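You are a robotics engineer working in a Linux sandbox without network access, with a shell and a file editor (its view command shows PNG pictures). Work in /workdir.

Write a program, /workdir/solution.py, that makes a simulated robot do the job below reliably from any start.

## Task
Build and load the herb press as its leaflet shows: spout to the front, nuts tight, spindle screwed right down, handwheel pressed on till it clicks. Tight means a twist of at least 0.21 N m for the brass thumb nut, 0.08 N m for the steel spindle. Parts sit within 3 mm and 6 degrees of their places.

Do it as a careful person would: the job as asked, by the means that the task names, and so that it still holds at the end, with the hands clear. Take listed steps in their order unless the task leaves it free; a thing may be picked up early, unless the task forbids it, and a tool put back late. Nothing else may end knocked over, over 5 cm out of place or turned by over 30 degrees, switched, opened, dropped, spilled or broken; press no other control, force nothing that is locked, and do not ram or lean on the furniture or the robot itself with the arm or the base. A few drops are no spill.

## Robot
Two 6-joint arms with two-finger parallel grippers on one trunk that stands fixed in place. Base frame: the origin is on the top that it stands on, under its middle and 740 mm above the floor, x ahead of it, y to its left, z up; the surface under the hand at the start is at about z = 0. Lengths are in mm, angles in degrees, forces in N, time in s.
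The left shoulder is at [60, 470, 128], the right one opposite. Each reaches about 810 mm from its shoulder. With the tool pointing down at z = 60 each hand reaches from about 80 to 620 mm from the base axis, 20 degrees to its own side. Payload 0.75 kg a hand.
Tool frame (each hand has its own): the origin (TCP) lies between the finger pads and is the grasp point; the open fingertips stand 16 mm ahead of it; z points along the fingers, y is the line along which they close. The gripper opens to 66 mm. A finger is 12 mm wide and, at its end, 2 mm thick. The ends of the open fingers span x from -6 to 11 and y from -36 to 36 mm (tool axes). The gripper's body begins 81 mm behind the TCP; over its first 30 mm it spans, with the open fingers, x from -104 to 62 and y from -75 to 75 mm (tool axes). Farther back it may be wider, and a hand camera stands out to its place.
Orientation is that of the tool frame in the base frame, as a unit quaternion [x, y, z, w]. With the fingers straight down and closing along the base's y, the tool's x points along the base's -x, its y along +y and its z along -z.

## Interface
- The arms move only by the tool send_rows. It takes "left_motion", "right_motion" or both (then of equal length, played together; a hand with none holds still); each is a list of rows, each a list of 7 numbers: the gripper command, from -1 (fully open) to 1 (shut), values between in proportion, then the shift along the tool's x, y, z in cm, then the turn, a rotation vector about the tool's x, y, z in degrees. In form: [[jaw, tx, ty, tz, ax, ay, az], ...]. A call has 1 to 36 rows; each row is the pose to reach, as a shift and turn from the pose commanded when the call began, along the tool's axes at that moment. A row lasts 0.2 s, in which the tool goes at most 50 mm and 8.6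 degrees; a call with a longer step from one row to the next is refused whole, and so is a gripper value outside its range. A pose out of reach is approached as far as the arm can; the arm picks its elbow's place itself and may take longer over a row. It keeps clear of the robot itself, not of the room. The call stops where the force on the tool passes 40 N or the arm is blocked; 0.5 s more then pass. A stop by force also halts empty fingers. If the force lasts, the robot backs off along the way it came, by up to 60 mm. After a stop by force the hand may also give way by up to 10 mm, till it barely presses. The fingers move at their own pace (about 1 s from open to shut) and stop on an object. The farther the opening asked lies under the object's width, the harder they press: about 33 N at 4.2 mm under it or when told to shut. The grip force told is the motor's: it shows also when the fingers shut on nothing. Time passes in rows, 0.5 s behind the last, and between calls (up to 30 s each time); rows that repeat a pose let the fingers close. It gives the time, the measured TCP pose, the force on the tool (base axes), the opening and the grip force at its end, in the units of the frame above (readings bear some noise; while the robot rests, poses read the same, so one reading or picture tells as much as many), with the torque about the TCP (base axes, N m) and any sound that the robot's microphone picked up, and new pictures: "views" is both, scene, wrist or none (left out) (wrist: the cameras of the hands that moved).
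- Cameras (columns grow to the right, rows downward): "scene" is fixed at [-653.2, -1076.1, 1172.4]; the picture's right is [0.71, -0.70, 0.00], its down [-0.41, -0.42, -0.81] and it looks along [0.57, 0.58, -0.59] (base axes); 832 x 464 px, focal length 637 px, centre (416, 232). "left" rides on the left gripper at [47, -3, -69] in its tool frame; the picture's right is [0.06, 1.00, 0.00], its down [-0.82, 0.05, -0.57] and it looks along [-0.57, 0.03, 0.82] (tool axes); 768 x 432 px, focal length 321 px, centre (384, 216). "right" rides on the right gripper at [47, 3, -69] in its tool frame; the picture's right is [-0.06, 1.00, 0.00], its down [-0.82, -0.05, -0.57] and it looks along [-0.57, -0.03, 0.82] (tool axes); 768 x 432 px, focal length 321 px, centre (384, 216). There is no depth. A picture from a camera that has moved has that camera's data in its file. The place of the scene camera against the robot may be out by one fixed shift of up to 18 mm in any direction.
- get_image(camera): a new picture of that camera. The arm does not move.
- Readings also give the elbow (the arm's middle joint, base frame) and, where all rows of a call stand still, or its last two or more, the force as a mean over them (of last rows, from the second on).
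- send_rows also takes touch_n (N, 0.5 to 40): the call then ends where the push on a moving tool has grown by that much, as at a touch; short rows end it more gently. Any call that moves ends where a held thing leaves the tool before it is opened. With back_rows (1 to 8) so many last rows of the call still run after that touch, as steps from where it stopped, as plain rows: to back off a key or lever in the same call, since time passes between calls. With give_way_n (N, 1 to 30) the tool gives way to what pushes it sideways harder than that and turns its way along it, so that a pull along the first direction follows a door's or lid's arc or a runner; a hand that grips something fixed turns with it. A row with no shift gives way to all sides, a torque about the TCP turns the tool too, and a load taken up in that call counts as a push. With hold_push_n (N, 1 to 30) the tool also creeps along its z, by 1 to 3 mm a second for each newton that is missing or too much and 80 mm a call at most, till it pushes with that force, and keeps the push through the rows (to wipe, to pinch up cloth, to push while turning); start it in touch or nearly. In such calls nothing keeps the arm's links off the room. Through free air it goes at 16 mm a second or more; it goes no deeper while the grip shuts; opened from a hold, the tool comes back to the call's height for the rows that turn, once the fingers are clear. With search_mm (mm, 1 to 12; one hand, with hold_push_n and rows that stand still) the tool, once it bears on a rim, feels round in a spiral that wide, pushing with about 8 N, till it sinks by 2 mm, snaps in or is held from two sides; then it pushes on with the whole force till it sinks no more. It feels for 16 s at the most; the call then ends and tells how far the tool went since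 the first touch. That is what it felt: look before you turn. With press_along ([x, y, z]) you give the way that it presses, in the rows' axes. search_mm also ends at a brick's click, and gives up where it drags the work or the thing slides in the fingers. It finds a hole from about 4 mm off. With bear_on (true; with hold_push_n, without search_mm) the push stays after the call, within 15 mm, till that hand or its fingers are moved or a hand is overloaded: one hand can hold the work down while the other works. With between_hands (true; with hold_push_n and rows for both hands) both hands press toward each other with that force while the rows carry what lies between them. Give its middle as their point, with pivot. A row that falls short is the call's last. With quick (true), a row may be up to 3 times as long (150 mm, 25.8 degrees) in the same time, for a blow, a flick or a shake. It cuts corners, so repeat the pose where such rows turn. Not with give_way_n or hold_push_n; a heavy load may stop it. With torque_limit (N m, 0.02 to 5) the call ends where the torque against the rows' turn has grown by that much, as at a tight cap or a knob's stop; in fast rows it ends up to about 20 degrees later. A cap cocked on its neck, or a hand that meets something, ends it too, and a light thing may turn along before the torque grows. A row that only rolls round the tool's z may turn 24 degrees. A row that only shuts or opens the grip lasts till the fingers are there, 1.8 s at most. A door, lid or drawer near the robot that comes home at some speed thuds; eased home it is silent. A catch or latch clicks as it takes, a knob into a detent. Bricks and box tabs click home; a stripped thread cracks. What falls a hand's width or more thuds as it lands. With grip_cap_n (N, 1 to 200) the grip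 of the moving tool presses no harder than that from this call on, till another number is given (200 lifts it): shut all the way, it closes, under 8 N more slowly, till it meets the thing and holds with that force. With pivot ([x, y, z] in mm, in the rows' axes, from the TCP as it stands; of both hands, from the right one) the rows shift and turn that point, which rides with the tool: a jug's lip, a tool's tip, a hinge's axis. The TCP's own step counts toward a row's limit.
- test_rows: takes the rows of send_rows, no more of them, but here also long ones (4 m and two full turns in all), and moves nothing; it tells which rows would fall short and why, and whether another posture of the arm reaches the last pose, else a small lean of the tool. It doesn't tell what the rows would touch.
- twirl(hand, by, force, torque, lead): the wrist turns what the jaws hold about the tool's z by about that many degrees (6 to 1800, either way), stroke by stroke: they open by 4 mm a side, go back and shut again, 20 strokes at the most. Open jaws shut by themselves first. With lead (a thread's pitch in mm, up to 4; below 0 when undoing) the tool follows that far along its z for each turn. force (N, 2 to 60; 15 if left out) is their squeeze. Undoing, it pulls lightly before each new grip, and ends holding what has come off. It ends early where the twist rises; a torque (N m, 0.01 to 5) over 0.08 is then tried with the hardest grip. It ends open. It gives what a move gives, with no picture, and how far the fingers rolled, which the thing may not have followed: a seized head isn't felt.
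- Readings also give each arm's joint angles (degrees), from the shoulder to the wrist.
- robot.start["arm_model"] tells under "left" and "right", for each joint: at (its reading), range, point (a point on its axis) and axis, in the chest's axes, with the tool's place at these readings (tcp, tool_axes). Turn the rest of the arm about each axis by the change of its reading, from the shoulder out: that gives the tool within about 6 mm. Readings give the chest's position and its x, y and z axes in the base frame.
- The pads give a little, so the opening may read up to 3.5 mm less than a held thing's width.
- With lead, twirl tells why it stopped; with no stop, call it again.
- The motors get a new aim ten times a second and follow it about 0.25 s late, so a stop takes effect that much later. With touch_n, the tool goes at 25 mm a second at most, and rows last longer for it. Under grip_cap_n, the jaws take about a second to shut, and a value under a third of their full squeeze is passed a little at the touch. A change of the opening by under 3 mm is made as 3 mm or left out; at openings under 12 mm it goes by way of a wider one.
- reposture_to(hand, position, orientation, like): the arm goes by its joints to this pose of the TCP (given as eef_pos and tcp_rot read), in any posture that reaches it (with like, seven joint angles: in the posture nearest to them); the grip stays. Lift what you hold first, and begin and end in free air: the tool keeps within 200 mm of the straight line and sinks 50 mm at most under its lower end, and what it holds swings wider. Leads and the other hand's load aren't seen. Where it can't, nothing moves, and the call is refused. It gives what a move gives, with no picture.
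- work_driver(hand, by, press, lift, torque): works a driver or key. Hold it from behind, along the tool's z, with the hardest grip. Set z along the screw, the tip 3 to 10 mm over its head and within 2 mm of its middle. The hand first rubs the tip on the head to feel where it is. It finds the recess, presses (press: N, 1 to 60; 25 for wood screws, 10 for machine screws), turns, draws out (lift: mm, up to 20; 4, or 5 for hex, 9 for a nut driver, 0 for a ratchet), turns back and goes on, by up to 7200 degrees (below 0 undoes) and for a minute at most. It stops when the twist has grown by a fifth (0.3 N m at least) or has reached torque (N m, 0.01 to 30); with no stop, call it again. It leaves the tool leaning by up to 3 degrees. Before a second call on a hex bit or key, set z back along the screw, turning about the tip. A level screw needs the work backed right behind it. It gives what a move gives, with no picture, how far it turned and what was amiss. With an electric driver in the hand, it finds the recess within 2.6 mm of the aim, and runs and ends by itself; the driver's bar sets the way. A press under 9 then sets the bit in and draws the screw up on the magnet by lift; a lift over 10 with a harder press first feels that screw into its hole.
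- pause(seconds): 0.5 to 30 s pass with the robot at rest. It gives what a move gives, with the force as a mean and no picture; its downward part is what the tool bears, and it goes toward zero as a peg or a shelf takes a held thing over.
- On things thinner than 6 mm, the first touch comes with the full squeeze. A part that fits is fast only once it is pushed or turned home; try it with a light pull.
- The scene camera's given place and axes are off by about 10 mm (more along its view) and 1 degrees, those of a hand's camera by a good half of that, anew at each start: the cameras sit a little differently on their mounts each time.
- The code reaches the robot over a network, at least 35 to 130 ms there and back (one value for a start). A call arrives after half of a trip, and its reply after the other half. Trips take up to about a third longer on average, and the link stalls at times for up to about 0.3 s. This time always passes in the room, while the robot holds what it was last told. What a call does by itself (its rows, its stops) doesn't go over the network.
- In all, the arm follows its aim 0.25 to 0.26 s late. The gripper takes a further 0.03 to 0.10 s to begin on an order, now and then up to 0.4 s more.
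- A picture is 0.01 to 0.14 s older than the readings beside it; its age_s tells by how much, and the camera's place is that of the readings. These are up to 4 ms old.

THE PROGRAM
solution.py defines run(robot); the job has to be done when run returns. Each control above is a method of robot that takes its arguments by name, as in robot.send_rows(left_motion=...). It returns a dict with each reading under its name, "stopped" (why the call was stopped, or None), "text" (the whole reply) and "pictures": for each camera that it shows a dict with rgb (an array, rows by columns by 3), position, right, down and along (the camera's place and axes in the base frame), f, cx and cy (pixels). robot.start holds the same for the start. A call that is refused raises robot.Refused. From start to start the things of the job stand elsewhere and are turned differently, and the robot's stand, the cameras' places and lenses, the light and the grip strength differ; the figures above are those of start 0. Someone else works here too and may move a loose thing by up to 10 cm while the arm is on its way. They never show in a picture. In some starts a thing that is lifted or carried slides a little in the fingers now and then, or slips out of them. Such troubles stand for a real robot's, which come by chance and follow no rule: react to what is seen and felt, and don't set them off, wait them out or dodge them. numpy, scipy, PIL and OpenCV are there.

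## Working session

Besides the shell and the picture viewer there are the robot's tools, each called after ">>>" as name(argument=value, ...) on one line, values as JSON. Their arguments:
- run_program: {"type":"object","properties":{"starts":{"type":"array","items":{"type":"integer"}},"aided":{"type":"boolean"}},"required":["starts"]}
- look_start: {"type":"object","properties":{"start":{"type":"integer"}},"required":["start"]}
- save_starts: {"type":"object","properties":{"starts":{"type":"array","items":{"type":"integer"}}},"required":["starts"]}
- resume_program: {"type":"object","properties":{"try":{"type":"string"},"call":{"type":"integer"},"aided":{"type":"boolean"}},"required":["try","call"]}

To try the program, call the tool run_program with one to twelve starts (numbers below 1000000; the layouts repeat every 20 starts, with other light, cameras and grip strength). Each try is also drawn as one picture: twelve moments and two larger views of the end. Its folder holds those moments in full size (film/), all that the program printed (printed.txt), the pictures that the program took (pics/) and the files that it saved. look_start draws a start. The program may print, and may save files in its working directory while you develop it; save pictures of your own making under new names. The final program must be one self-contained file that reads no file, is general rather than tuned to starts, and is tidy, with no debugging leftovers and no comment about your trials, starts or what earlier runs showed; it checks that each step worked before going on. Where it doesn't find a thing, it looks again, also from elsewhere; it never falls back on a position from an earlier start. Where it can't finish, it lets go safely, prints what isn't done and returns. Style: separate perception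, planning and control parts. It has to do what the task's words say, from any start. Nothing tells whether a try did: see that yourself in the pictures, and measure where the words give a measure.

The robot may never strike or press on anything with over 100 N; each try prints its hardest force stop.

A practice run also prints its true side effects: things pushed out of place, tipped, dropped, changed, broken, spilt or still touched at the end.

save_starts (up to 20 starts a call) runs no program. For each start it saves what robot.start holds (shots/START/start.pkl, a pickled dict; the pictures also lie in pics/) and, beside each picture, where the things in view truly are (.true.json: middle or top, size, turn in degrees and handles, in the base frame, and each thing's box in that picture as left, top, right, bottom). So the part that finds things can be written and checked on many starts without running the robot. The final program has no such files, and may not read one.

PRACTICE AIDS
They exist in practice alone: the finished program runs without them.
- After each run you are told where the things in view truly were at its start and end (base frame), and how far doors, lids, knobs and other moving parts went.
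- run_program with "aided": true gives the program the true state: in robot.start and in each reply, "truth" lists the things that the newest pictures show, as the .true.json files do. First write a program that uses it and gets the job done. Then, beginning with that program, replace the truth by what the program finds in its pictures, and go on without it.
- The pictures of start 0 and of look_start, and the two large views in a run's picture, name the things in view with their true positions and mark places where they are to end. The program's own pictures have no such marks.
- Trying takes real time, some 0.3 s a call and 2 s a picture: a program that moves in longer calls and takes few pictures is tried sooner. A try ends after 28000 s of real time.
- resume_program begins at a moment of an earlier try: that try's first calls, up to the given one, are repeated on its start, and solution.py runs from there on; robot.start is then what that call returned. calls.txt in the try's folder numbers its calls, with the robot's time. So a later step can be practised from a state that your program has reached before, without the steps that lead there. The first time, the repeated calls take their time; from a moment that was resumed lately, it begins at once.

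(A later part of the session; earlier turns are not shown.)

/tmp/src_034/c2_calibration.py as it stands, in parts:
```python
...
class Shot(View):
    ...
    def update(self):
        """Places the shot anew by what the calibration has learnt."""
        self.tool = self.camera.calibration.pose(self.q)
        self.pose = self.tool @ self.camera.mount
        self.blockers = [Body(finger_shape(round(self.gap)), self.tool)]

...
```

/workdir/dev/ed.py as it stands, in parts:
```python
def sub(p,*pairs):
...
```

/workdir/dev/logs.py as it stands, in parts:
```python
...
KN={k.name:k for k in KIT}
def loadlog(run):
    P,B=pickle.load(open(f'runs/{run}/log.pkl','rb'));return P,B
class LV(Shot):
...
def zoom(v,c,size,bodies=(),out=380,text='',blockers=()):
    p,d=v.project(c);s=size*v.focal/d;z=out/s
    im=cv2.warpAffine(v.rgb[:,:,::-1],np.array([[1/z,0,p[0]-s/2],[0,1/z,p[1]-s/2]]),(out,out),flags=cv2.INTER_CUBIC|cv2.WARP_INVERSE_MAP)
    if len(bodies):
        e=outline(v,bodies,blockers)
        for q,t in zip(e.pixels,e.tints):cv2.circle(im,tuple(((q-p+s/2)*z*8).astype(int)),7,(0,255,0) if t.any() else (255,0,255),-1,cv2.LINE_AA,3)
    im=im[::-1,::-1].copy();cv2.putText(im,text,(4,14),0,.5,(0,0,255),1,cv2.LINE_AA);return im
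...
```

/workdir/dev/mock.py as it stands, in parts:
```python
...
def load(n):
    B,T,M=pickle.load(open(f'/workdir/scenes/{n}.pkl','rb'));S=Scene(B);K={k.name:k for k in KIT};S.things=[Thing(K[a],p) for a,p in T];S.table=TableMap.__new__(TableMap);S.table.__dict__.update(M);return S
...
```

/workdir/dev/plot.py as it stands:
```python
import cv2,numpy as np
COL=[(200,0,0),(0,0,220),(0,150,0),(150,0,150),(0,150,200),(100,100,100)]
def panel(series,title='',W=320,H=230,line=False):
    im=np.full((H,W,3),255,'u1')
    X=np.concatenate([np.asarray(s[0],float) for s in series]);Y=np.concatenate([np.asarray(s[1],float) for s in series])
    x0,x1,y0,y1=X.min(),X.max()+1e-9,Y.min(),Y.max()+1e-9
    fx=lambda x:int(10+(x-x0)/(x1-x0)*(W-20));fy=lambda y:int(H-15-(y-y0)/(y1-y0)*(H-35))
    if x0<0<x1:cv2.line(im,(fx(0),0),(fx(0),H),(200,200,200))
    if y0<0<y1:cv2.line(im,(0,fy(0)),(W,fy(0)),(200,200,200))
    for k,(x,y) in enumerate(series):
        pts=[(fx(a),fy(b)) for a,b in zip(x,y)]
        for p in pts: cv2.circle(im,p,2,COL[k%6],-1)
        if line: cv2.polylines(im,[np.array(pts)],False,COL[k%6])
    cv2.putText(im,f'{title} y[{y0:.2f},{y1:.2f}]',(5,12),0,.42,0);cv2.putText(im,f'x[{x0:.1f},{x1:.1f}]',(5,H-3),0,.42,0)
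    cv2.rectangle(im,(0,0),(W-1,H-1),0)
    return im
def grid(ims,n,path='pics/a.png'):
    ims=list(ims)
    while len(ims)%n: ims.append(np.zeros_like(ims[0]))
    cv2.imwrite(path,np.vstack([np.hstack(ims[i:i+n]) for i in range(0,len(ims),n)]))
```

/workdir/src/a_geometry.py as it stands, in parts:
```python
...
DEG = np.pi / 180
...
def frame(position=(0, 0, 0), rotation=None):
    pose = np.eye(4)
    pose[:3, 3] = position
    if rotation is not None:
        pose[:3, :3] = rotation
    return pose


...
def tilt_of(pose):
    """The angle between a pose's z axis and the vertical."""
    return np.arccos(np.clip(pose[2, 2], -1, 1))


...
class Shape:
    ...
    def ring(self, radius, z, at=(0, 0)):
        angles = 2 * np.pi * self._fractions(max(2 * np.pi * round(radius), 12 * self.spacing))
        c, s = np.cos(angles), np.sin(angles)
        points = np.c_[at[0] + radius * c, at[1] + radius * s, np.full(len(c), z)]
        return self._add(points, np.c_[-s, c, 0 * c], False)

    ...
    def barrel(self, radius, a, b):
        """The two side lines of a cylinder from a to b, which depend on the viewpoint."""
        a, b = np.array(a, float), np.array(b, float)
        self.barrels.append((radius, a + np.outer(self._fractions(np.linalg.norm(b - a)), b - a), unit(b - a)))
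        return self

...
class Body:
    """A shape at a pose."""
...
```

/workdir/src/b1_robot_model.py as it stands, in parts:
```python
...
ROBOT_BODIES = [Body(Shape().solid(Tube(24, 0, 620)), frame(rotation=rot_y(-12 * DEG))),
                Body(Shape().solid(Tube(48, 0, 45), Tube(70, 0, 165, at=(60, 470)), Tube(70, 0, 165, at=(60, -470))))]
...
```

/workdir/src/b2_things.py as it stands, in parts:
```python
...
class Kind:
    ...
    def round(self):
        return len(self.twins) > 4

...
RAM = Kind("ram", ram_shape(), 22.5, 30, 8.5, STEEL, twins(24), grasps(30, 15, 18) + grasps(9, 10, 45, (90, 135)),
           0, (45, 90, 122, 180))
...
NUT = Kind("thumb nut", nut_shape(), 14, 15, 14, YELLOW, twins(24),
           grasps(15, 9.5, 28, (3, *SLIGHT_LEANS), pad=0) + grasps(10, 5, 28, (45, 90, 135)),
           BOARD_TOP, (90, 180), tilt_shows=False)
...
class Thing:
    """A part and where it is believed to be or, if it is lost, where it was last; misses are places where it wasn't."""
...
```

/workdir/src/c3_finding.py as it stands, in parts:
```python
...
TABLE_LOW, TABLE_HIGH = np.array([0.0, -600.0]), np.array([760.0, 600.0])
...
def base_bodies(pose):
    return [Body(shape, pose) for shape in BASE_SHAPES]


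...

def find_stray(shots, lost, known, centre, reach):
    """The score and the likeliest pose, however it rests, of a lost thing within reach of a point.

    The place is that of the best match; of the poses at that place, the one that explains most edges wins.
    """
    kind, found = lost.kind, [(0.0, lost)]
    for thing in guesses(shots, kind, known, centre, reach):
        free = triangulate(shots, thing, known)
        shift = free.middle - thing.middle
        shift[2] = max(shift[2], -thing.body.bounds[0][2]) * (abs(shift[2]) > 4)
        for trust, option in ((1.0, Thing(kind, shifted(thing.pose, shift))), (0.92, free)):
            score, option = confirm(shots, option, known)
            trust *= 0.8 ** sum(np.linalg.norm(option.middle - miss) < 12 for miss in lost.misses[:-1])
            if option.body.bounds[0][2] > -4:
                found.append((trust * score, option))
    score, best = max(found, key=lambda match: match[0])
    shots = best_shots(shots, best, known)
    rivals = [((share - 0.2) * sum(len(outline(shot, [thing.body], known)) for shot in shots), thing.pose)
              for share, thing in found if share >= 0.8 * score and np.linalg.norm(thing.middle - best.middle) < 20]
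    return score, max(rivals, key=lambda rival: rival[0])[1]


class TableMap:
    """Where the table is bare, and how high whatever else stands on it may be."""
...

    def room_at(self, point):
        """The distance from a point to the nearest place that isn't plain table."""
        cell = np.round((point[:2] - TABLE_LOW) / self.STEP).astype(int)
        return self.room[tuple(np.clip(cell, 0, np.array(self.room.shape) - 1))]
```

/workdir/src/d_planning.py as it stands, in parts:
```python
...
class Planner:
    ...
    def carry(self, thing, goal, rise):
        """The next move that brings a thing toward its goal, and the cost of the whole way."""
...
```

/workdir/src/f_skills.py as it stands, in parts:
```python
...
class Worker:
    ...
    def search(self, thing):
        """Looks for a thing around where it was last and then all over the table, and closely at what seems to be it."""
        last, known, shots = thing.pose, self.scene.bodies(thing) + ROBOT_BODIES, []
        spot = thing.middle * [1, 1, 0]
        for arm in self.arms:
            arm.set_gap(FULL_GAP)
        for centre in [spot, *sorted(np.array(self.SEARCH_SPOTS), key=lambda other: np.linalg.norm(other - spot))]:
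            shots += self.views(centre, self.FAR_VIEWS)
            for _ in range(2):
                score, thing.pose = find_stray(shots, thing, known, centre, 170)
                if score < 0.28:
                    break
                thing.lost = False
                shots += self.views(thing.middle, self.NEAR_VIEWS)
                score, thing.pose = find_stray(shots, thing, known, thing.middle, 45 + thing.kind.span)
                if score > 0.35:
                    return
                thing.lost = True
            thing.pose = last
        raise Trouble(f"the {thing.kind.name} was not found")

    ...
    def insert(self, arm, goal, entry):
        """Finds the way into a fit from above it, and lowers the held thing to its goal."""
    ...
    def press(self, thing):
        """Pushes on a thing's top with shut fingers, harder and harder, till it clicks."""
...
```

```bash
cd /workdir && cat dev/stray.py dev/logs.py dev/x_flip.py dev/x_tip.py dev/x_log.py dev/x_state.py dev/rs.sh dev/sm.sh dev/det3.py
```

```text
import sys,time;sys.path.insert(0,'dev')
from logs import *
def show(run,ids,kind,spot):
    P,B=loadlog(run);shots=[LV(P[i]) for i in ids];b=B[:3,3]
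    T=[t for i in ids for t in P[i]['truth'] if t['name'].split()[-1]==kind.name.split()[-1]]
    C=[(np.array(t['centre'])+b-[350,round(B[1,3]/50)*50,0],t['tilt']) for t in T];spot=np.array(spot)+b[:2];c,tl=min(C,key=lambda c:np.linalg.norm(c[0][:2]-spot))
    things=[(n,p) for n,p in P[ids[0]]['things']];me=min([i for i,(n,p) in enumerate(things) if n==kind.name],key=lambda i:np.linalg.norm(things[i][1][:2,3]-spot))
    known=base_bodies(B)+ROBOT_BODIES+[Body(KN[n].shape,p) for i,(n,p) in enumerate(things) if i!=me];t0=time.time()
    s,p=find_stray(shots,Thing(kind,frame()),known,spot,170);t=Thing(kind,p)
    print(run,ids,kind.name,'true tilt',tl,f'{s:.2f}',(t.middle-c).round(1),p[:3,2].round(2),f'{time.time()-t0:.0f}s')
if __name__=='__main__':
  show('035_start1',(34,35),CYLINDER,(-209,250));show('035_start1',(37,38),CYLINDER,(-209,250));show('035_start1',(52,54),CYLINDER,(-209,250));show('035_start6',(52,53),CYLINDER,(-30,-375));show('035_start6',(95,96),CYLINDER,(-30,-375));show('035_start6',(33,34),SIEVE,(30,113))
  show('034_start21',(46,47),RAM,(106,-22));show('034_start21',(70,71),SIEVE,(-44,307));show('034_start28',(64,65),SPINDLE,(41,115))
  for k in KIT: print(k.name,[r[2,3].round(1) for r in k.tipped],end='; ')
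from core import *
KN={k.name:k for k in KIT}
def loadlog(run):
    P,B=pickle.load(open(f'runs/{run}/log.pkl','rb'));return P,B
class LV(Shot):
    def __init__(s,p):
        View.__init__(s,dict(rgb=cv2.imdecode(p['jpg'],1)[:,:,::-1],f=p['f'],cx=384,cy=216),p['tool']@p['mount'],[Body(finger_shape(round(p['gap'])),p['tool'])])
        s.tool=p['tool'];s.camera=type('C',(),dict(wood=p['wood']));s.p=p
    def doubt(s,pt): return spread(.5,.1)
def tpose(t,B):
    n=t['name'].split()[-1];c=np.array(t['centre'],float);y=t['yaw']*DEG;k=[k for k in KIT if k.name.split()[-1]==n][0]
    c[2]-=k.height/2;R=rot_z(y+(np.pi/2 if n in('pan','crossbeam') else 0))
    if n=='pan': c+=R[:,0]*10.5
    return frame(c+B[:3,3]-[350,round(B[1,3]/50)*50,0],R)
def zoom(v,c,size,bodies=(),out=380,text='',blockers=()):
    p,d=v.project(c);s=size*v.focal/d;z=out/s
    im=cv2.warpAffine(v.rgb[:,:,::-1],np.array([[1/z,0,p[0]-s/2],[0,1/z,p[1]-s/2]]),(out,out),flags=cv2.INTER_CUBIC|cv2.WARP_INVERSE_MAP)
    if len(bodies):
        e=outline(v,bodies,blockers)
        for q,t in zip(e.pixels,e.tints):cv2.circle(im,tuple(((q-p+s/2)*z*8).astype(int)),7,(0,255,0) if t.any() else (255,0,255),-1,cv2.LINE_AA,3)
    im=im[::-1,::-1].copy();cv2.putText(im,text,(4,14),0,.5,(0,0,255),1,cv2.LINE_AA);return im
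if __name__=='__main__':
    # run  pic:kind[:t|n|b] ...   t=truth overlay, n=none, b=believed
    ims=[];P,B=loadlog(sys.argv[1])
    for a in sys.argv[2:]:
        if '_start' in a: P,B=loadlog(a);continue
        i,n,m,*sz=(a+':b').split(':')[:4] if a.count(':')<2 else a.split(':');p=P[int(i)];v=LV(p);k=[k for k in KIT if n in k.name][0]
        if m=='t' or (m=='n' and p['truth']): C=[tpose(t,B) for t in p['truth'] if t['name'].split()[-1]==k.name.split()[-1]]
        else: C=[T for nm,T in p['things'] if nm==k.name]
        T=min(C,key=lambda T:np.linalg.norm(T[:3,3]-v.tool[:3,3]))
        ims.append(zoom(v,carry(T,(0,0,k.face*.8)),float(sz[0]) if sz and sz[0]!='b' else k.radius*2.9,[] if m=='n' else [Body(k.shape,T)],text=a))
    grid(ims,4)
def _lay(w,th,rest,nxt):
    P,k=w.planner,th.kind;ob=Obstacles(w.scene,th);picks=P._costs(k,th.pose,ob,15,P._choices(k));O=[]
    for spot in P._free_spots(k,ob,min(picks,key=picks.get)[0]):
        for y in range(0,360,45):
            r=frame(rotation=rot_z(y*DEG))@rest;pose=shifted(r,spot-carry(r,(0,0,k.height/2))*[1,1,0])
            C=P._costs(k,pose,ob,15,picks)
            more=min(P._costs(k,pose,ob,15,[c for c in P._choices(k) if abs(k.grasps[c[1]].lean)>2]).values(),default=99) if nxt and C else 0
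            O+=[(more+c+picks[ch],ch,pose) for ch,c in C.items()]
    if not O: raise Trouble('no lay')
    c,(arm,g),pose=min(O,key=lambda o:o[0]);m=Move(arm,k.grasps[g],pose,False);w.pick(th,m);w.lift(arm);w.put_down(arm,pose)
def _back(w,th,home):
    if th.lost: w.search(th)
    arm,th=take_part(w,[th],home,35);w.insert(arm,w.bring(arm,home,home[2,3]+8),home[2,3]+8);w.let_go(arm);w.check_place(th,home)
def _run(R):
    global TRIES
    TRIES=4;w=Worker(R);w.survey()
    for k,seq in _FL[w.scene.base[1,3]>25]:
        th=w.scene.loose(k)[0];home=th.pose.copy();_say('====',k.name);print(k.name)
        try:
            for i,t in enumerate(seq):
                _lay(w,th,k.tipped[k.tilts.index(t)],i<len(seq)-1);th.lost=True;w.search(th)
            persist(_back,w,th,home)
        except Trouble: w.hold=None
_FL={True:[(SIEVE,(90,180)),(NUT,(90,180)),(CYLINDER,(90,))],False:[(RAM,(90,180)),(HANDWHEEL,(90,180)),(PILLAR,(90,))]}
_DROP=[None];_did=set()
_pl=Arm._play
def _play(s,rows,**k):
    if _DROP[0] is not None and len(rows)>2:
        n,gap=_DROP[0];_DROP[0]=None;n=min(n,len(rows)-2);s.jaw=float(np.clip(1-2*gap/66,-1,1))
        for r in rows[n:]: r[0]=s.jaw
    return _pl(s,rows,**k)
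Arm._play=_play
def _lay(w,th,rest):
    P,k=w.planner,th.kind;ob=Obstacles(w.scene,th);picks=P._costs(k,th.pose,ob,15,P._choices(k));O=[]
    for spot in P._free_spots(k,ob,min(picks,key=picks.get)[0]):
        for y in range(0,360,45):
            r=frame(rotation=rot_z(y*DEG))@rest;pose=shifted(r,spot-carry(r,(0,0,k.height/2))*[1,1,0])
            more=min(P._costs(k,pose,ob,15,[c for c in P._choices(k) if abs(k.grasps[c[1]].lean)>2]).values(),default=99) if k in (NUT,HANDWHEEL) else 0
            O+=[(more+c+picks[ch],ch,pose) for ch,c in P._costs(k,pose,ob,15,picks).items()]
    c,(arm,g),pose=min(O,key=lambda o:o[0]);m=Move(arm,k.grasps[g],pose,False);w.pick(th,m);w.lift(arm);w.put_down(arm,pose)
_fp=fit_part
def fit_part(w,st):
    i=[k for k,s in enumerate(LEAFLET) if s is st][0]
    if i not in _did and i in _PLAN:
        _did.add(i);th=w.scene.loose(st.kind)[0];_say('==== TIPPING',st.kind.name)
        if _PLAN[i]=='drop':
            goal=place_of(w.scene,st,st.release);arm,th=take_part(w,[th],goal,st.entry+6-goal[2,3]);_DROP[0]=3,w.hold.grasp.width+12
            try: w.bring(arm,goal,st.entry)
            except Trouble: pass
            w.hold=None
        else:
            for rest in st.kind.tipped[:_PLAN[i]]: _lay(w,th,rest)
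        th.lost=True
    return _fp(w,st)
_PLAN={2:1,7:'drop',10:2,12:'drop',13:2}
import pickle,time,traceback
_run=run
_L=open('trace.txt','w',buffering=1);_N=[0];_S={}
def _say(*a,**k): print(*a,file=_L,**k)
def _f(a,n=1): return '['+' '.join(f'{x:.{n}f}' for x in np.ravel(a))+']'
def _ps(P): return _f(P[:3,3]-_S.get('b',0))+_f(np.r_[P[0,2],P[1,2],yaw_of(P)]/DEG)
class _Robot:
    def __init__(s,r): s._r=r;s.start=r.start;s.Refused=r.Refused
    def __getattr__(s,n):
        f=getattr(s._r,n)
        def g(**k):
            _N[0]+=1;r=f(**k);_S['clock']=r.get('clock') or _S.get('clock')
            if 'truth' in r and n=='get_image':_S['truth']=r['truth']
            t=r['text']
            if n in('twirl',) or r.get('stopped') or 'short by' in t or any(w in t.lower() for w in('click','snap','thud','crack','sound','heard')):
                _say(f'   #{_N[0]} {n}',{a:b for a,b in k.items() if 'motion' not in a},'STOP' if r.get('stopped') else '',' | '.join(l for l in t.split('\n') if not l.startswith(('left_','right_','chest','clock')) and 'joints allow' not in l)[:700])
            return r
        return g
def _wrap(cls,name,after,before=None):
    f=getattr(cls,name)
    def g(*a,**k):
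        if before: before(*a,**k)
        r=f(*a,**k)
        if after: after(r,*a,**k)
        return r
    setattr(cls,name,g)
def _wrapf(name,after,before=None):
    f=globals()[name]
    def g(*a,**k):
        if before: before(*a,**k)
        r=f(*a,**k)
        if after: after(r,*a,**k)
        return r
    globals()[name]=g
_P=[];_fits=[]
def _tr(th):
    T=[t for t in _S.get('truth',[]) if t['name'].split()[-1]==th.kind.name.split()[-1]]
    if not T: return ''
    c=th.middle-(th.pose[:3,0]*10.5 if th.kind is PAN else 0);t=min(T,key=lambda t:np.linalg.norm(c-t['centre']))
    b=_S['b'];B=np.array([350,round(b[1]/50)*50,0])
    return f" err{_f(c-b-(t['centre']-B))} true{_f(t['centre']-B,0)} tilt {t['tilt']}"+('' if th.kind.round else f" yaw {t['yaw']}")
def _looked(r,arm):
    r.id=len(_P);_P.append(dict(n=_N[0],side=arm.side,q=r.q,gap=r.gap,f=r.focal,jpg=cv2.imencode('.jpg',r.rgb[:,:,::-1],[1,97,cv2.IMWRITE_JPEG_SAMPLING_FACTOR,cv2.IMWRITE_JPEG_SAMPLING_FACTOR_444])[1],shot=r,truth=_S.get('truth')))
    if len(_P)>44:
        _keep(_P[-4])
def _keep(p):
    s=p.pop('shot',None)
    if s is not None: p.update(tool=s.tool,mount=s.camera.mount,wood=s.camera.wood)
def _scene(r,*a):
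    _S['b']=r.base[:3,3].copy();_S['scene']=r;_say('base',_f(r.base[:3,3]),_f(yaw_of(r.base)/DEG))
    pickle.dump((r.base,[(t.kind.name,t.pose) for t in r.things],r.table.__dict__),open('scene.pkl','wb'))
    for t in r.things:_say('  ',t.kind.name,_ps(t.pose))
def _note(shot):
    if 'scene' in _S and hasattr(shot,'id'):_P[shot.id]['things']=[(t.kind.name,t.pose.copy()) for t in _S['scene'].things]
def _sc():
    s=' '.join(f'{f.score:.2f}/{f.count}' for f in _fits[-3:]);_fits.clear();return s
_wrap(Arm,'look',_looked);_wrapf('first_scene',_scene);_wrapf('fit_bodies',lambda r,*a,**k:_fits.append(r))
_wrap(Scene,'sight',lambda r,s,shot:(_note(shot),_say(f'  #{_N[0]} pic{shot.id}',_sc(),_f(twist_between(_S['t0'],shot.tool)[:3]) if r else '',end='')),lambda s,shot:(_S.update(t0=shot.tool),_fits.clear()))
_wrap(Scene,'locate',lambda r,s,shot,th,*a,**k:_say('     locate',th.kind.name,_sc(),None if r is None else _ps(r)+_tr(Thing(th.kind,r))))
_wrap(Hold,'measure',lambda r,h,shot:(_note(shot),_say('     hold',r,_sc(),_f(twist_between(inverse(h.grasp.pose),h.grip)*[1,1,1,57,57,57]),_ps(h.thing.pose),_tr(h.thing))))
_wrap(Hold,'seems_to_have_slid',lambda r,h,shot:(_note(shot),_say('     slid?',r,_sc(),_tr(Thing(h.thing.kind,shot.tool@h.grip)))))
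_wrap(Worker,'pick',lambda r,w,th,m:_say(f'  #{_N[0]} gripped gap {m.arm.gap}',m.arm.reply[m.arm.side+'_grip_force'],_f(twist_between(inverse(w.hold.grasp.pose),w.hold.grip)*[1,1,1,57,57,57])),lambda w,th,m:_say(f'#{_N[0]} t={_S.get("clock")} PICK',th.kind.name,m.arm.side,round(m.grasp.lean/DEG),m.final,_ps(th.pose)))
def _al(r,arm,pose,point,*a,**k):
    now=arm.calibration.pose(arm._nodded(arm.q,point,carry(pose,point)[2]));_S['al']=carry(pose,point)
    _say(f'  #{_N[0]} align',r,'off',_f(np.r_[carry(now,point)-carry(pose,point),twist_between(pose,now)[3:]/DEG]),f'h{arm.height(point)-carry(pose,point)[2]:.1f}',_f(arm.q/DEG,0) if k.get('tries',8)==3 or a[1:2]==(2.0,) else '')
_wrap(Arm,'align',_al)
_wrap(Arm,'dip',lambda r,arm,point,z,*a,**k:_say(f'  #{_N[0]} dip to {z:.1f} short {r:.1f} xy',_f((carry(arm.pose,point)-_S['al'])[:2]),'F',arm.reply[arm.side+'_force']))
_A=[]
_wrap(Arm,'send',lambda r,arm,aims,**k:_A.append((_N[0],arm.side,_S['pre'],np.array(aims),arm.q.copy(),r)),lambda arm,aims,**k:_S.update(pre=(arm.aim.copy(),arm.q.copy())))
_wrap(Arm,'push',lambda r,arm,*a,**k:_say(f'     #{_N[0]} push',_ps(arm.pose),'F',arm.reply[arm.side+'_force']))
_wrap(Arm,'roll',lambda r,arm,a,pace,*b,**k:_say(f' {arm.q[5]/DEG:.0f}:{arm.twist:.2f}',end='') if pace<5 else pace<20 and _say(f'  #{_N[0]} stroke',r,f'{arm.q[5]/DEG:.0f} {arm.twist:.2f} gap {arm.gap}',_f(arm.pose[:3,3]-_S['b']),'F',arm.reply[arm.side+'_force']))
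_wrapf('find_stray',lambda r,sh,th,*a:_say('  find',len(sh),round(r[0],2),_ps(r[1]),round(tilt_of(r[1])/DEG),_tr(Thing(th.kind,r[1]))))
_wrapf('fit_part',None,lambda w,st:_say(f'==== #{_N[0]} t={_S.get("clock")}',st.kind.name))
def _inside(r,s,shot,th):
    p=Tube(16,th.kind.face,th.kind.face+.1).surface(3)+th.pose[:3,3];p=p[shot.sees(p,s.blockers(shot,th.middle,th))];t=shot.tones(p) if len(p) else np.zeros((1,3))
    _say('     inside',r,len(p),_f(np.median(t,0),2),_f([likeness(t,(*k.tone[:2],(-9,9))).mean() for k in(SIEVE,BAG,DIVIDER)],2),_tr(th))
_wrap(Scene,'shows_inside',_inside)
_wrap(Worker,'screw',lambda r,w,th,*a:_say(),lambda w,th,*a:_say(f'#{_N[0]} SCREW'))
_wrap(Worker,'_tighten',lambda r,*a:_say(' tight',r))
_wrap(Worker,'check_place',lambda r,w,th,p:_say('     CHECKED',_f(th.top-Thing(th.kind,p).top),_tr(th)))
_ti=Trouble.__init__
def _tinit(s,*a): _ti(s,*a);_say(f'  #{_N[0]} TROUBLE',*a)
Trouble.__init__=_tinit
def run(robot):
    t0=time.time()
    try: _run(_Robot(robot))
    except Exception: _say(traceback.format_exc());print(traceback.format_exc().split(chr(10))[-2])
    for p in _P:_keep(p)
    pickle.dump(_A,open('aims.pkl','wb'))
    pickle.dump((_P,_S['scene'].base if 'scene' in _S else None),open('log.pkl','wb'));_say('end',_N[0],_S['clock'],round(time.time()-t0),round(time.process_time()))
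import io,types
_G=globals()
def _named():
    d={('g',k):v for k,v in _G.items() if isinstance(v,(type,Kind,Shape)) and getattr(v,'__module__',None)==Kind.__module__}
    for k,v in list(_G.items()):
        if isinstance(v,Kind):
            d['s',k]=v.shape
            for i,g in enumerate(v.grasps): d['gr',k,i]=g
    for i,s in enumerate(LEAFLET): d['st',i]=s
    return d
def _save(name,obj):
    ids={id(v):k for k,v in _named().items()}
    class P(pickle.Pickler):
        def persistent_id(s,o):
            if isinstance(o,_Robot): return 'robot'
            if isinstance(o,np.ndarray) and o.dtype==np.uint8 and o.size>300000: return 'none'
            return ids.get(id(o))
    P(open(name,'wb')).dump((obj,_S['b']))
def _load(name,robot):
    d=_named();d['robot']=robot;d['none']=None
    class U(pickle.Unpickler):
        def persistent_load(s,k): return d[k]
    obj,_S['b']=U(open(name,'rb')).load();_S.setdefault('clock',0);_S['al']=np.zeros(3)
    return obj
_wrapf('fit_part',None,lambda w,st:_save(f'state{_N[0]}.pkl',w))
#!/bin/bash
# rs.sh RUN : recovery summary
grep -E "^====|TROUBLE|find|PICK|hold False|None|CHECKED|Error|Trace|^end" /workdir/runs/$1/trace.txt | sed -E "s/#[0-9]+ pic([0-9]+) [0-9.]+\/[0-9]+( \[[^]]*\])?/p\1/g; s/ +/ /g; s/ true\[[^]]*\]//; s/find ([0-9]+) ([0-9.]+) \[[^]]*\]\[[^]]*\]/F \2/; s/#[0-9]+ t=[0-9.]+ PICK [a-z ]+ (l|r)(eft|ight) (-?[0-9]+) (T|F)[a-z]+ .*/PICK \1\3\4/; s/TROUBLE the/!!/; s/\[[^]]*\]\[[^]]*\]//" | awk '/^====/{printf "\n"} {printf "%s;", $0}' | cut -c1-${2:-1500}; echo
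#!/bin/bash
# sm.sh RUN : anomalies only
grep -E "^====|TROUBLE|STOP|heard|None|align False|inside|CHECKED|find|^end|Trace|Error|hold False|slid\? True|tight" /workdir/runs/$1/trace.txt | sed -E "s/ +/ /g; s/pic([0-9]+) [0-9.]+\/[0-9]+( \[[^]]*\])?/p\1/; s/; the commanded pose is now the measured one//; s/\[0.0 0.0 /[0 0 /; s/stops so far[^|]*\| //; s/stopped in //; s/ true\[[^]]*\]//; s/send_rows //; s/-?[0-9]+:(-?[0-9.]+)/\1/g; s/\{'torque_limit': 0.1\} STOP row [0-9]+ \([a-z]+ hand\): the torque grew by the amount asked/tq/" | awk '/^====/{printf "\n"} {printf "%s;", $0}' | cut -c1-${2:-900}; echo
from logs import *
# survey finder on full logs: the first 18 shots
for r in sys.argv[1:]:
    P,B=loadlog(r);shots=[LV(p) for p in P[:18]];T={}
    for p in P[:18]:
        for t in p['truth'] or []: T[t['name'],tuple(t['centre'])]=t
    known=base_bodies(B);o=[]
    for kind,count in Counter(KIT).items():
        rests=[frame(kind.level*UP),*kind.tipped*(kind is SPINDLE)]
        F=find_things(shots,kind,count+1,rests,known);known=known+[t.body for _,t in F[:count]]
        C=[np.array(t['centre'])+B[:3,3]-[350,round(B[1,3]/50)*50,0] for t in T.values() if t['name'].split()[-1]==kind.name.split()[-1]]
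        o.append(kind.name.split()[-1][:4]+' '+','.join(f'{s:.2f}/{min(np.linalg.norm(t.middle-(t.pose[:3,0]*10.5 if kind is PAN else 0)-c) for c in C+[999]):.0f}' for s,t in F))
    print(r,*o,sep=' | ',flush=True)
```

```bash
cd /workdir && cat dev/core.py dev/ed.py dev/build.py; dev/rs.sh 036_start2 2500; dev/rs.sh 036_start15 2500
```

```text
import pickle,sys,glob,json
for f in sorted(glob.glob('/workdir/src/*.py')): exec(compile(open(f).read(),f,'exec'))
from plot import *
np.set_printoptions(precision=2,suppress=True,linewidth=200)
def campose(p):
    R=Rotation.from_matrix(np.array([p['right'],p['down'],p['along']]).T).as_matrix()
    return frame(p['position'],R)
def toolpose(r,h): return frame(r[h+'_eef_pos'],Rotation.from_quat(r[h+'_tcp_rot']).as_matrix())
def draw(view,bodies,blockers=(),z=2,crop=None,text=''):
    im=cv2.resize(view.rgb[:,:,::-1].clip(0,255).astype('u1'),None,fx=z,fy=z,interpolation=cv2.INTER_CUBIC)
    e=outline(view,bodies,blockers)
    for p,t in zip(e.pixels,e.tints): cv2.circle(im,tuple((((p+.5)*z-.5)*8).astype(int)),6,(0,255,0) if t.any() else (255,0,255),-1,cv2.LINE_AA,3)
    if crop is not None:
        if np.isscalar(crop):
            c=e.pixels.mean(0) if len(e) else np.array([384,216]); x=int(np.clip(c[0]-crop/2,0,768-crop));y=int(np.clip(c[1]-crop/2,0,432-crop));crop=(x,y,x+crop,y+crop)
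        im=im[int(crop[1]*z):int(crop[1]*z)+int((crop[3]-crop[1])*z),int(crop[0]*z):int(crop[0]*z)+int((crop[2]-crop[0])*z)].copy()
    cv2.putText(im,text,(4,14),0,.5,(0,0,255),1,cv2.LINE_AA)
    return im
def calibrate_shape(build,par,free,groups,iters=4,sig=None,verbose=True):
    """groups: list of dict(views=[(view,arg)], pose=4x4 (world motion), pivot, cov). build(par,arg)->[Body]"""
    for it in range(iters):
        n=len(free);H=np.diag([1/(sig or {}).get(k,5.)**2 for k in free]);g=np.zeros(n);keep=[];rs=[]
        wid=[2.5,1.6,1.1,.8][min(it,3)]
        for G in groups:
            A=[];B=[];Y=[];W=[]
            for view,arg in G['views']:
                mk=lambda p:[b.moved(G['pose']) for b in build(p,arg)]
                bodies=mk(par);e=outline(view,bodies)
                if len(e)<8: continue
                off,st=edge_candidates(view,e,np.ceil(2.5*wid+1),.8)
                sh=st**2*np.exp(-.5*(off/wid)**2);w=sh.sum(1)/(sh.sum(1)+.12);aim=(sh*off).sum(1)/(sh.sum(1)+1e-9)
                def pts(bs): return np.vstack([carry(b.pose,b.shape.edges(carry(inverse(b.pose),view.eye))[0]) for b in bs])
                cols=[]
                for k in free:
                    if k in('f','k1'):
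                        d=e.pixels-view.centre
                        cols.append((d*e.normals).sum(1)*(.01 if k=='f' else .01*(d**2).sum(1)/view.focal**2)); continue
                    for eps in(1e-3,-1e-3):
                        P=pts(mk({**par,k:par[k]+eps}))
                        if len(P)==e.total: break
                    cols.append(((view.project(P[e.index])[0]-e.pixels)*e.normals).sum(1)/eps if len(P)==e.total else np.zeros(len(e)))
                A.append(np.einsum('ni,nij->nj',e.normals,pixel_jacobian(view,e.points,G['pivot'])));B.append(np.array(cols).T);Y.append(aim);W.append(w)
            if not A: keep.append(None);continue
            A,B,Y,W=map(np.concatenate,(A,B,Y,W));rs.append(np.sqrt((W*Y**2).sum()/W.sum()))
            Pi=np.linalg.inv(G['cov']);x=np.r_[carry(G['pose'],G['pivot'])-G['pivot'],rot_log(G['pose'][:3,:3])]
            Haa=(A.T*W)@A+Pi;Hab=(A.T*W)@B;ga=(A.T*W)@Y-Pi@x
            H+=(B.T*W)@B-Hab.T@np.linalg.solve(Haa,Hab);g+=(B.T*W)@Y-Hab.T@np.linalg.solve(Haa,ga);keep.append((Haa,Hab,ga))
        d=np.linalg.solve(H,g);ex={}
        for k,v in zip(free,d):
            if k in('f','k1'): ex[k]=round(v,3)
            else: par[k]+=v
        for G,K in zip(groups,keep):
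            if K is not None: G['pose']=motion(np.linalg.solve(K[0],K[2]-K[1]@d),G['pivot'])@G['pose']
    sd=np.sqrt(np.diag(np.linalg.inv(H)))
    if verbose: print('rms',np.round(np.mean(rs),2),ex,' '.join(f'{k}={par[k]:.2f}({s:.2f})' for k,s in zip(free,sd) if k in par))
    return par

_old=View.slopes;_last=[]
def _slopes(self,blur):
    if self not in _last:
        _last.append(self)
        if len(_last)>6:_last.pop(0)._slopes.clear()
    return _old(self,blur)
View.slopes=_slopes
def sub(p,*pairs):
    import glob
    p=glob.glob('/workdir/src/'+p+'*')[0] if '/' not in p else p
    s=open(p).read()
    for a,b in zip(pairs[::2],pairs[1::2]):
        if isinstance(a,tuple):
            i=s.index(a[0]);j=s.index(a[1],i+1) if a[1] else len(s);s=s[:i]+b+s[j:]
        else:
            assert a in s,(p,a)
            s=s.replace(a,b)
    open(p,'w').write(s)
import glob,sys
parts=[open(f).read().rstrip('\n') for f in sorted(glob.glob('/workdir/src/*.py'))]
for f in sys.argv[1:]: parts.append(open(f).read().rstrip('\n'))
open('/workdir/solution.py','w').write('\n\n\n'.join(parts)+'\n')
compile(open('/workdir/solution.py').read(),'s','exec')

==== sieve;PICK l-45F; #57 !! sieve slipped from the fingers;
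==== thumb nut;PICK l-45F; p25 p26 F 0.43 2 err[-3.5 -2.0 2.0] tilt 0; p27 p28 F 0.77 0 err[-0.2 -1.0 -0.5] tilt 0; #93 TROUBLE no lay;
==== cylinder;PICK l45F; p33 p34 F 0.46 90 err[0.0 -0.3 0.4] tilt 90; p35 p36 F 0.45 90 err[-0.1 -0.6 0.4] tilt 90;PICK l45T; CHECKED [-2.2 -0.1 -0.0] err[0.6 -0.6 -0.0] tilt 0;end 154 259.9 308 52;


==== ram;PICK r45F; p22 p23 F 0.4 113 err[-1.6 0.0 1.9] tilt 122; p24 p25 F 0.39 122 err[-4.9 1.1 -0.5] tilt 122;PICK r135F; p30 p31 F 0.42 180 err[1.7 2.2 5.5] tilt 180; p32 p33 F 0.41 165 err[0.1 3.3 -0.7] tilt 180;PICK r135F;PICK r45T; p38 locate ram 0.14/149 None; #128 !! ram is not where it was; p39 p40 F 0.41 61 err[150.4 136.9 20.8] tilt 122; p41 p42 F 0.29 45 err[174.8 168.6 14.4] tilt 122; F 0.29 180 err[-4.1 -8.6 -1.8] tilt 122; p43 p44 F 0.31 106 err[0.9 2.2 2.6] tilt 122; p45 p46 F 0.29 180 err[158.6 60.6 -1.8] tilt 122; p47 p48 F 0.29 180 err[158.8 60.8 -1.8] tilt 122; F 0.27 122 err[169.9 60.2 -0.5] tilt 122; p49 p50 F 0.38 122 err[-1.4 0.5 -0.5] tilt 122; p51 p52 F 0.38 122 err[-0.4 1.4 -0.4] tilt 122;PICK r90F; #168 !! ram slipped from the fingers; p55 p56 F 0.41 62 err[152.2 139.1 20.7] tilt 121; p57 p58 F 0.27 122 err[178.7 170.7 10.5] tilt 121; F 0.32 154 err[-133.2 0.5 2.9] tilt 121; p59 p60 F 0.28 90 err[-94.6 43.6 7.3] tilt 121; p61 p62 F 0.25 180 err[165.7 64.2 -0.8] tilt 121; p63 p64 F 0.32 122 err[-2.2 0.7 0.5] tilt 121; p65 p66 F 0.26 112 err[-0.0 0.7 2.1] tilt 121; F 0.34 122 err[-0.4 0.3 0.5] tilt 121; p67 p68 F 0.38 121 err[-0.2 1.7 -2.4] tilt 121;PICK r90F;PICK r25T; p73 locate ram 0.21/155 None; #226 !! ram is not where it was; p74 p75 F 0.54 0 err[0.4 1.0 0.0] tilt 0; p76 p77 F 0.57 0 err[0.2 1.3 0.0] tilt 0;PICK r0T; CHECKED [-2.2 -1.2 -0.0] err[0.2 2.4 0.0] tilt 0;
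==== handwheel;PICK l45F; p89 p90 F 0.62 90 err[0.1 0.2 -0.8] tilt 90; p91 p92 F 0.58 90 err[-0.4 0.3 -0.8] tilt 90;PICK l135F; #311 !! handwheel slipped from the fingers;
==== pillar;PICK l55F; p100 p101 F 0.76 90 err[0.4 0.0 -0.2] tilt 90; p102 p103 F 0.73 90 err[0.2 -0.1 -0.2] tilt 90;PICK l55T; p109 locate pillar 0.66/16 None; CHECKED [-0.6 0.7 0.0] err[-0.3 -0.6 0.0] tilt 0;end 376 763.8 929 261;
```

```bash
cd /workdir && cat > dev/stray.py <<'EOF'
import sys,time;sys.path.insert(0,'dev')
from logs import *
_C={}
def show(run,ids,kind,spot=None,pic=False):
    if run not in _C: _C.clear();_C[run]=loadlog(run)
    P,B=_C[run];shots=[LV(P[i]) for i in ids];b=B[:3,3]
    T=[t for i in ids for t in P[i]['truth'] if t['name'].split()[-1]==kind.name.split()[-1]]
    C=[(np.array(t['centre'])+b-[350,round(B[1,3]/50)*50,0],t['tilt']) for t in T]
    if spot is None: spot=max(C,key=lambda c:c[1])[0][:2]+[12,-9]
    else: spot=np.array(spot)+b[:2]
    c,tl=min(C,key=lambda c:np.linalg.norm(c[0][:2]-spot))
    things=[(n,p) for n,p in P[ids[0]]['things']];me=min([i for i,(n,p) in enumerate(things) if n==kind.name],key=lambda i:np.linalg.norm(things[i][1][:2,3]-spot))
    known=base_bodies(B)+ROBOT_BODIES+[Body(KN[n].shape,p) for i,(n,p) in enumerate(things) if i!=me];t0=time.time()
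    s,p=find_stray(shots,Thing(kind,frame()),known,spot,170);t=Thing(kind,p)
    print(run,ids,kind.name,'true tilt',tl,f'{s:.2f}',(t.middle-c).round(1),round(tilt_of(p)/DEG),f'{time.time()-t0:.0f}s',flush=True)
    return [zoom(v,t.middle,kind.span*3.2,[t.body],out=300,text=f'{i} {s:.2f}') for i,v in zip(ids,shots)]+[zoom(v,c,kind.span*3.2,out=300) for v in shots]
EOF
cat > /tmp/t.py <<'EOF'
import sys;sys.path.insert(0,'dev')
from stray import *
ims=[]
for ids in ((22,23),(24,25),(30,31),(32,33),(49,50),(67,68)): ims+=show('036_start15',ids,RAM)
grid(ims,4)
EOF
python3 - <<'EOF'
import sys;sys.path.insert(0,'dev')
from ed import sub
sub('b2','''    return shape.ring(22.33, 8.5).ring(9.08, 8.5).ring(7.95, 30).barrel(9.08, (0, 0, 10), (0, 0, 29))''','''    shape.ring(22.33, 8.5).ring(20.5, 0).ring(9.08, 8.5).ring(7.95, 30)
    return shape.barrel(9.08, (0, 0, 10), (0, 0, 29))''')
sub('c3','carry(pose, [(0, 0, kind.face - 2)]))[0] < 0 for','carry(pose, [(0, 0, kind.face - 2)]))[0] < 4 for')
EOF
OMP_NUM_THREADS=1 timeout 500 python3 /tmp/t.py
```

```text
036_start15 (22, 23) ram true tilt 122 0.43 [-0.2  0.6 -0.5] 122 7s
036_start15 (24, 25) ram true tilt 122 0.40 [-0.4  1.1 -0.5] 122 6s
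036_start15 (30, 31) ram true tilt 180 0.42 [ 0.4  0.9 -0.8] 180 6s
036_start15 (32, 33) ram true tilt 180 0.42 [ 0.2  1.  -0.8] 180 6s
036_start15 (49, 50) ram true tilt 122 0.54 [-0.7 -3.1  0.6] 128 8s
036_start15 (67, 68) ram true tilt 121 0.52 [145.9 136.4  37.7] 53 6s
```

View /workdir/pics/a.png

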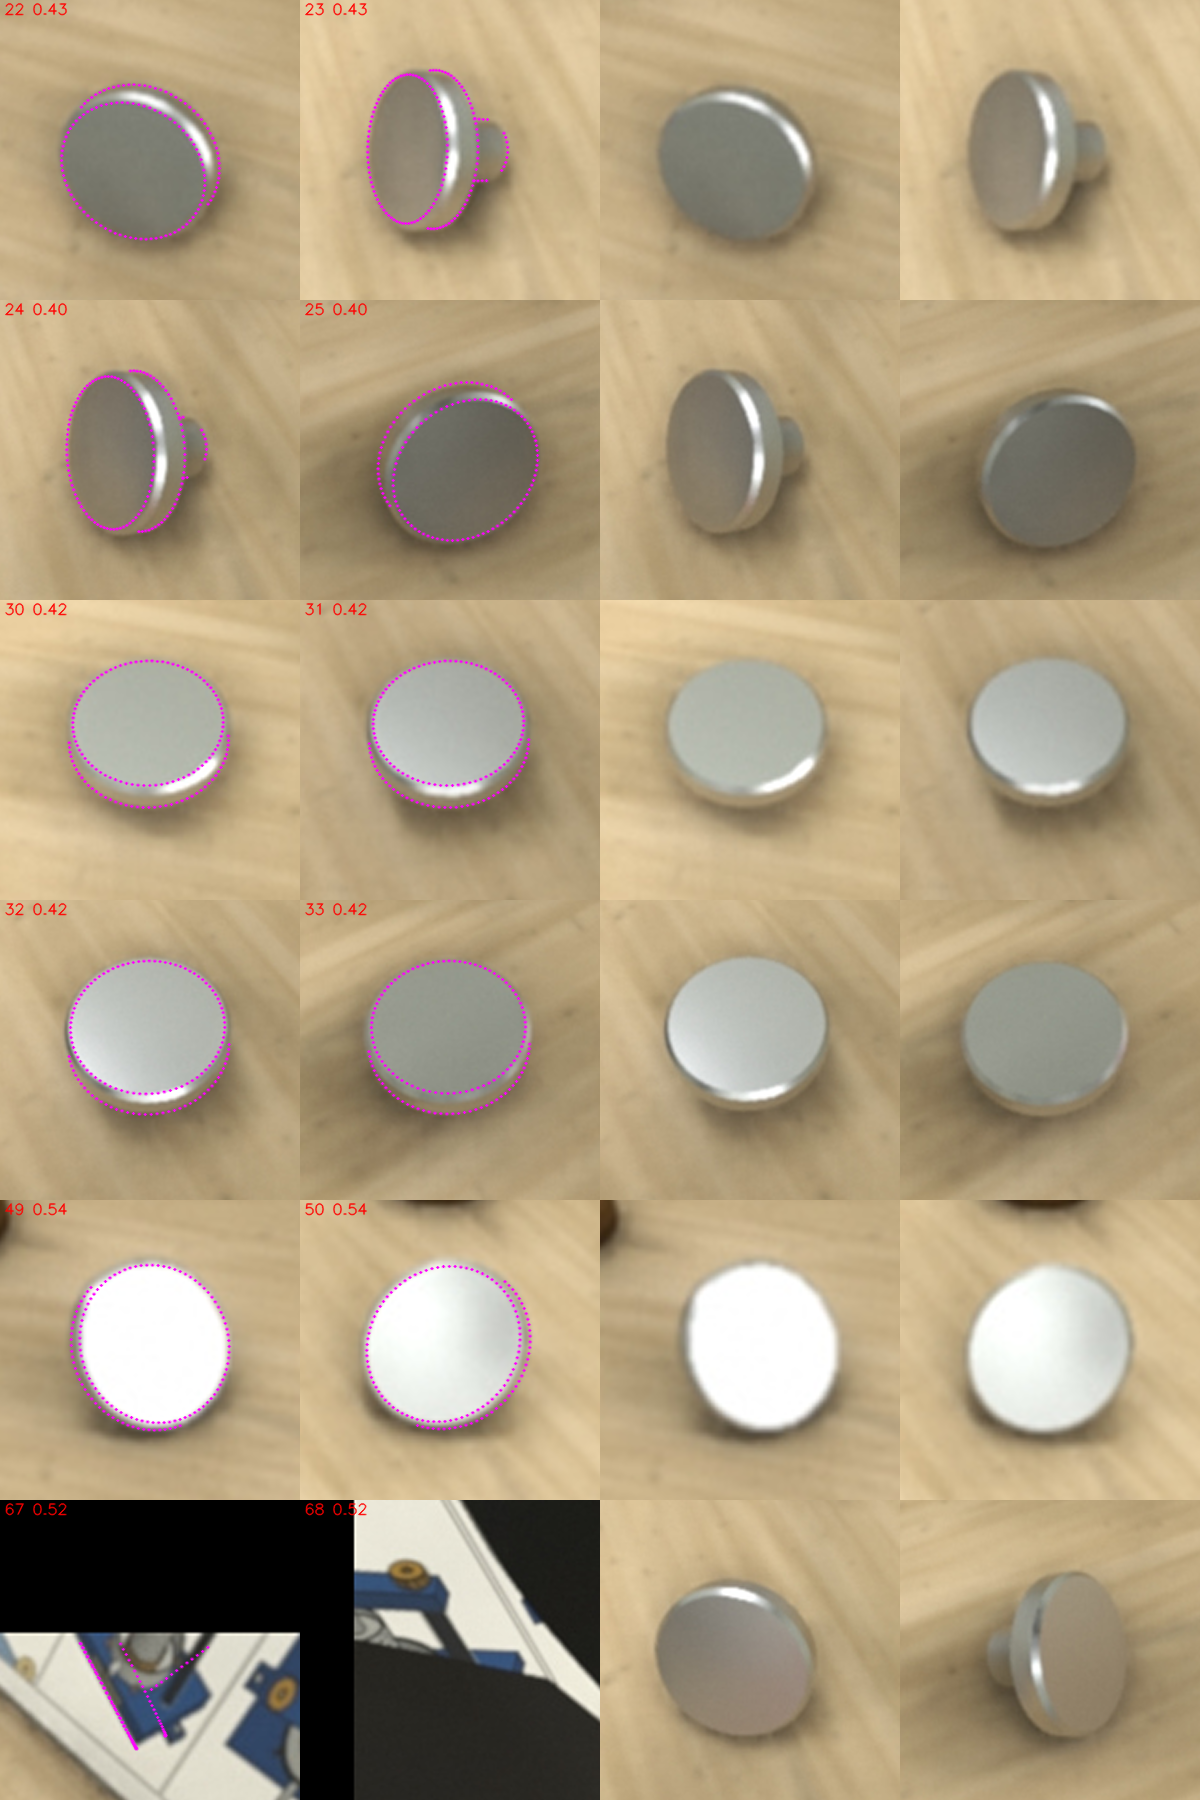

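```bash
cd /workdir && python3 - <<'EOF'
import sys;sys.path.insert(0,'dev')
from ed import sub
sub('c3','''def find_stray(shots, lost, known, centre, reach):
    """The score and the likeliest pose, however it rests, of a lost thing within reach of a point.

    The place is that of the best match; of the poses at that place, the one that explains most edges wins.
    """''','''def find_stray(shots, lost, known, table, centre, reach):
    """The score and the likeliest pose, however it rests, of a lost thing within reach of a point.

    The place is that of the best match; of the poses at that place, the one that explains most edges wins.
    A match counts for less where the thing was missed before, and where something else stood while it was elsewhere.
    """''',
'''            trust *= 0.8 ** sum(np.linalg.norm(option.middle - miss) < 12 for miss in lost.misses[:-1])
''','''            trust *= 0.8 ** sum(np.linalg.norm(option.middle - miss) < 12 for miss in lost.misses[:-1])
            trust *= 0.6 if lost.misses and table.cluttered(option.middle) else 1
''',
('    def room_at(self, point):',None),'''    def _cell(self, point):
        cell = np.round((point[:2] - TABLE_LOW) / self.STEP).astype(int)
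        return tuple(np.clip(cell, 0, np.array(self.room.shape) - 1))

    def room_at(self, point):
        """The distance from a point to the nearest place that isn't plain table."""
        return self.room[self._cell(point)]

    def cluttered(self, point):
        """Whether a point lies well within something that is no part of the press."""
        return ndimage.minimum_filter(self.height, 5)[self._cell(point)] >= self.CLUTTER_HEIGHT
''')
sub('f_','find_stray(shots, thing, known, centre, 170)','find_stray(shots, thing, known, self.scene.table, centre, 170)',
'find_stray(shots, thing, known, thing.middle, 45 + thing.kind.span)','find_stray(shots, thing, known, self.scene.table, thing.middle, 45 + thing.kind.span)')
sub('dev/stray.py','''    s,p=find_stray(shots,Thing(kind,frame()),known,spot,170)''','''    tb=TableMap.__new__(TableMap);tb.__dict__.update(pickle.load(open(f'runs/{run}/scene.pkl','rb'))[2])
    s,p=find_stray(shots,Thing(kind,frame(),misses=[np.zeros(3)]),known,tb,spot,170)''')
EOF
cat > /tmp/t.py <<'EOF'
import sys;sys.path.insert(0,'dev')
from stray import *
ims=[]
for ids in ((39,40),(55,56),(67,68)): ims+=show('036_start15',ids,RAM)
ims+=show('036_start2',(25,26),NUT)
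grid(ims,4)
EOF
OMP_NUM_THREADS=1 timeout 500 python3 /tmp/t.py
```

```text
036_start15 (39, 40) ram true tilt 122 0.35 [-1.5 -2.8 -1.1] 140 7s
036_start15 (55, 56) ram true tilt 121 0.27 [-6.5 -6.1 -0.8] 180 6s
036_start15 (67, 68) ram true tilt 121 0.52 [145.9 136.4  37.7] 53 6s
036_start2 (25, 26) thumb nut true tilt 90 0.48 [-0.7  0.5  0.7] 90 4s
```

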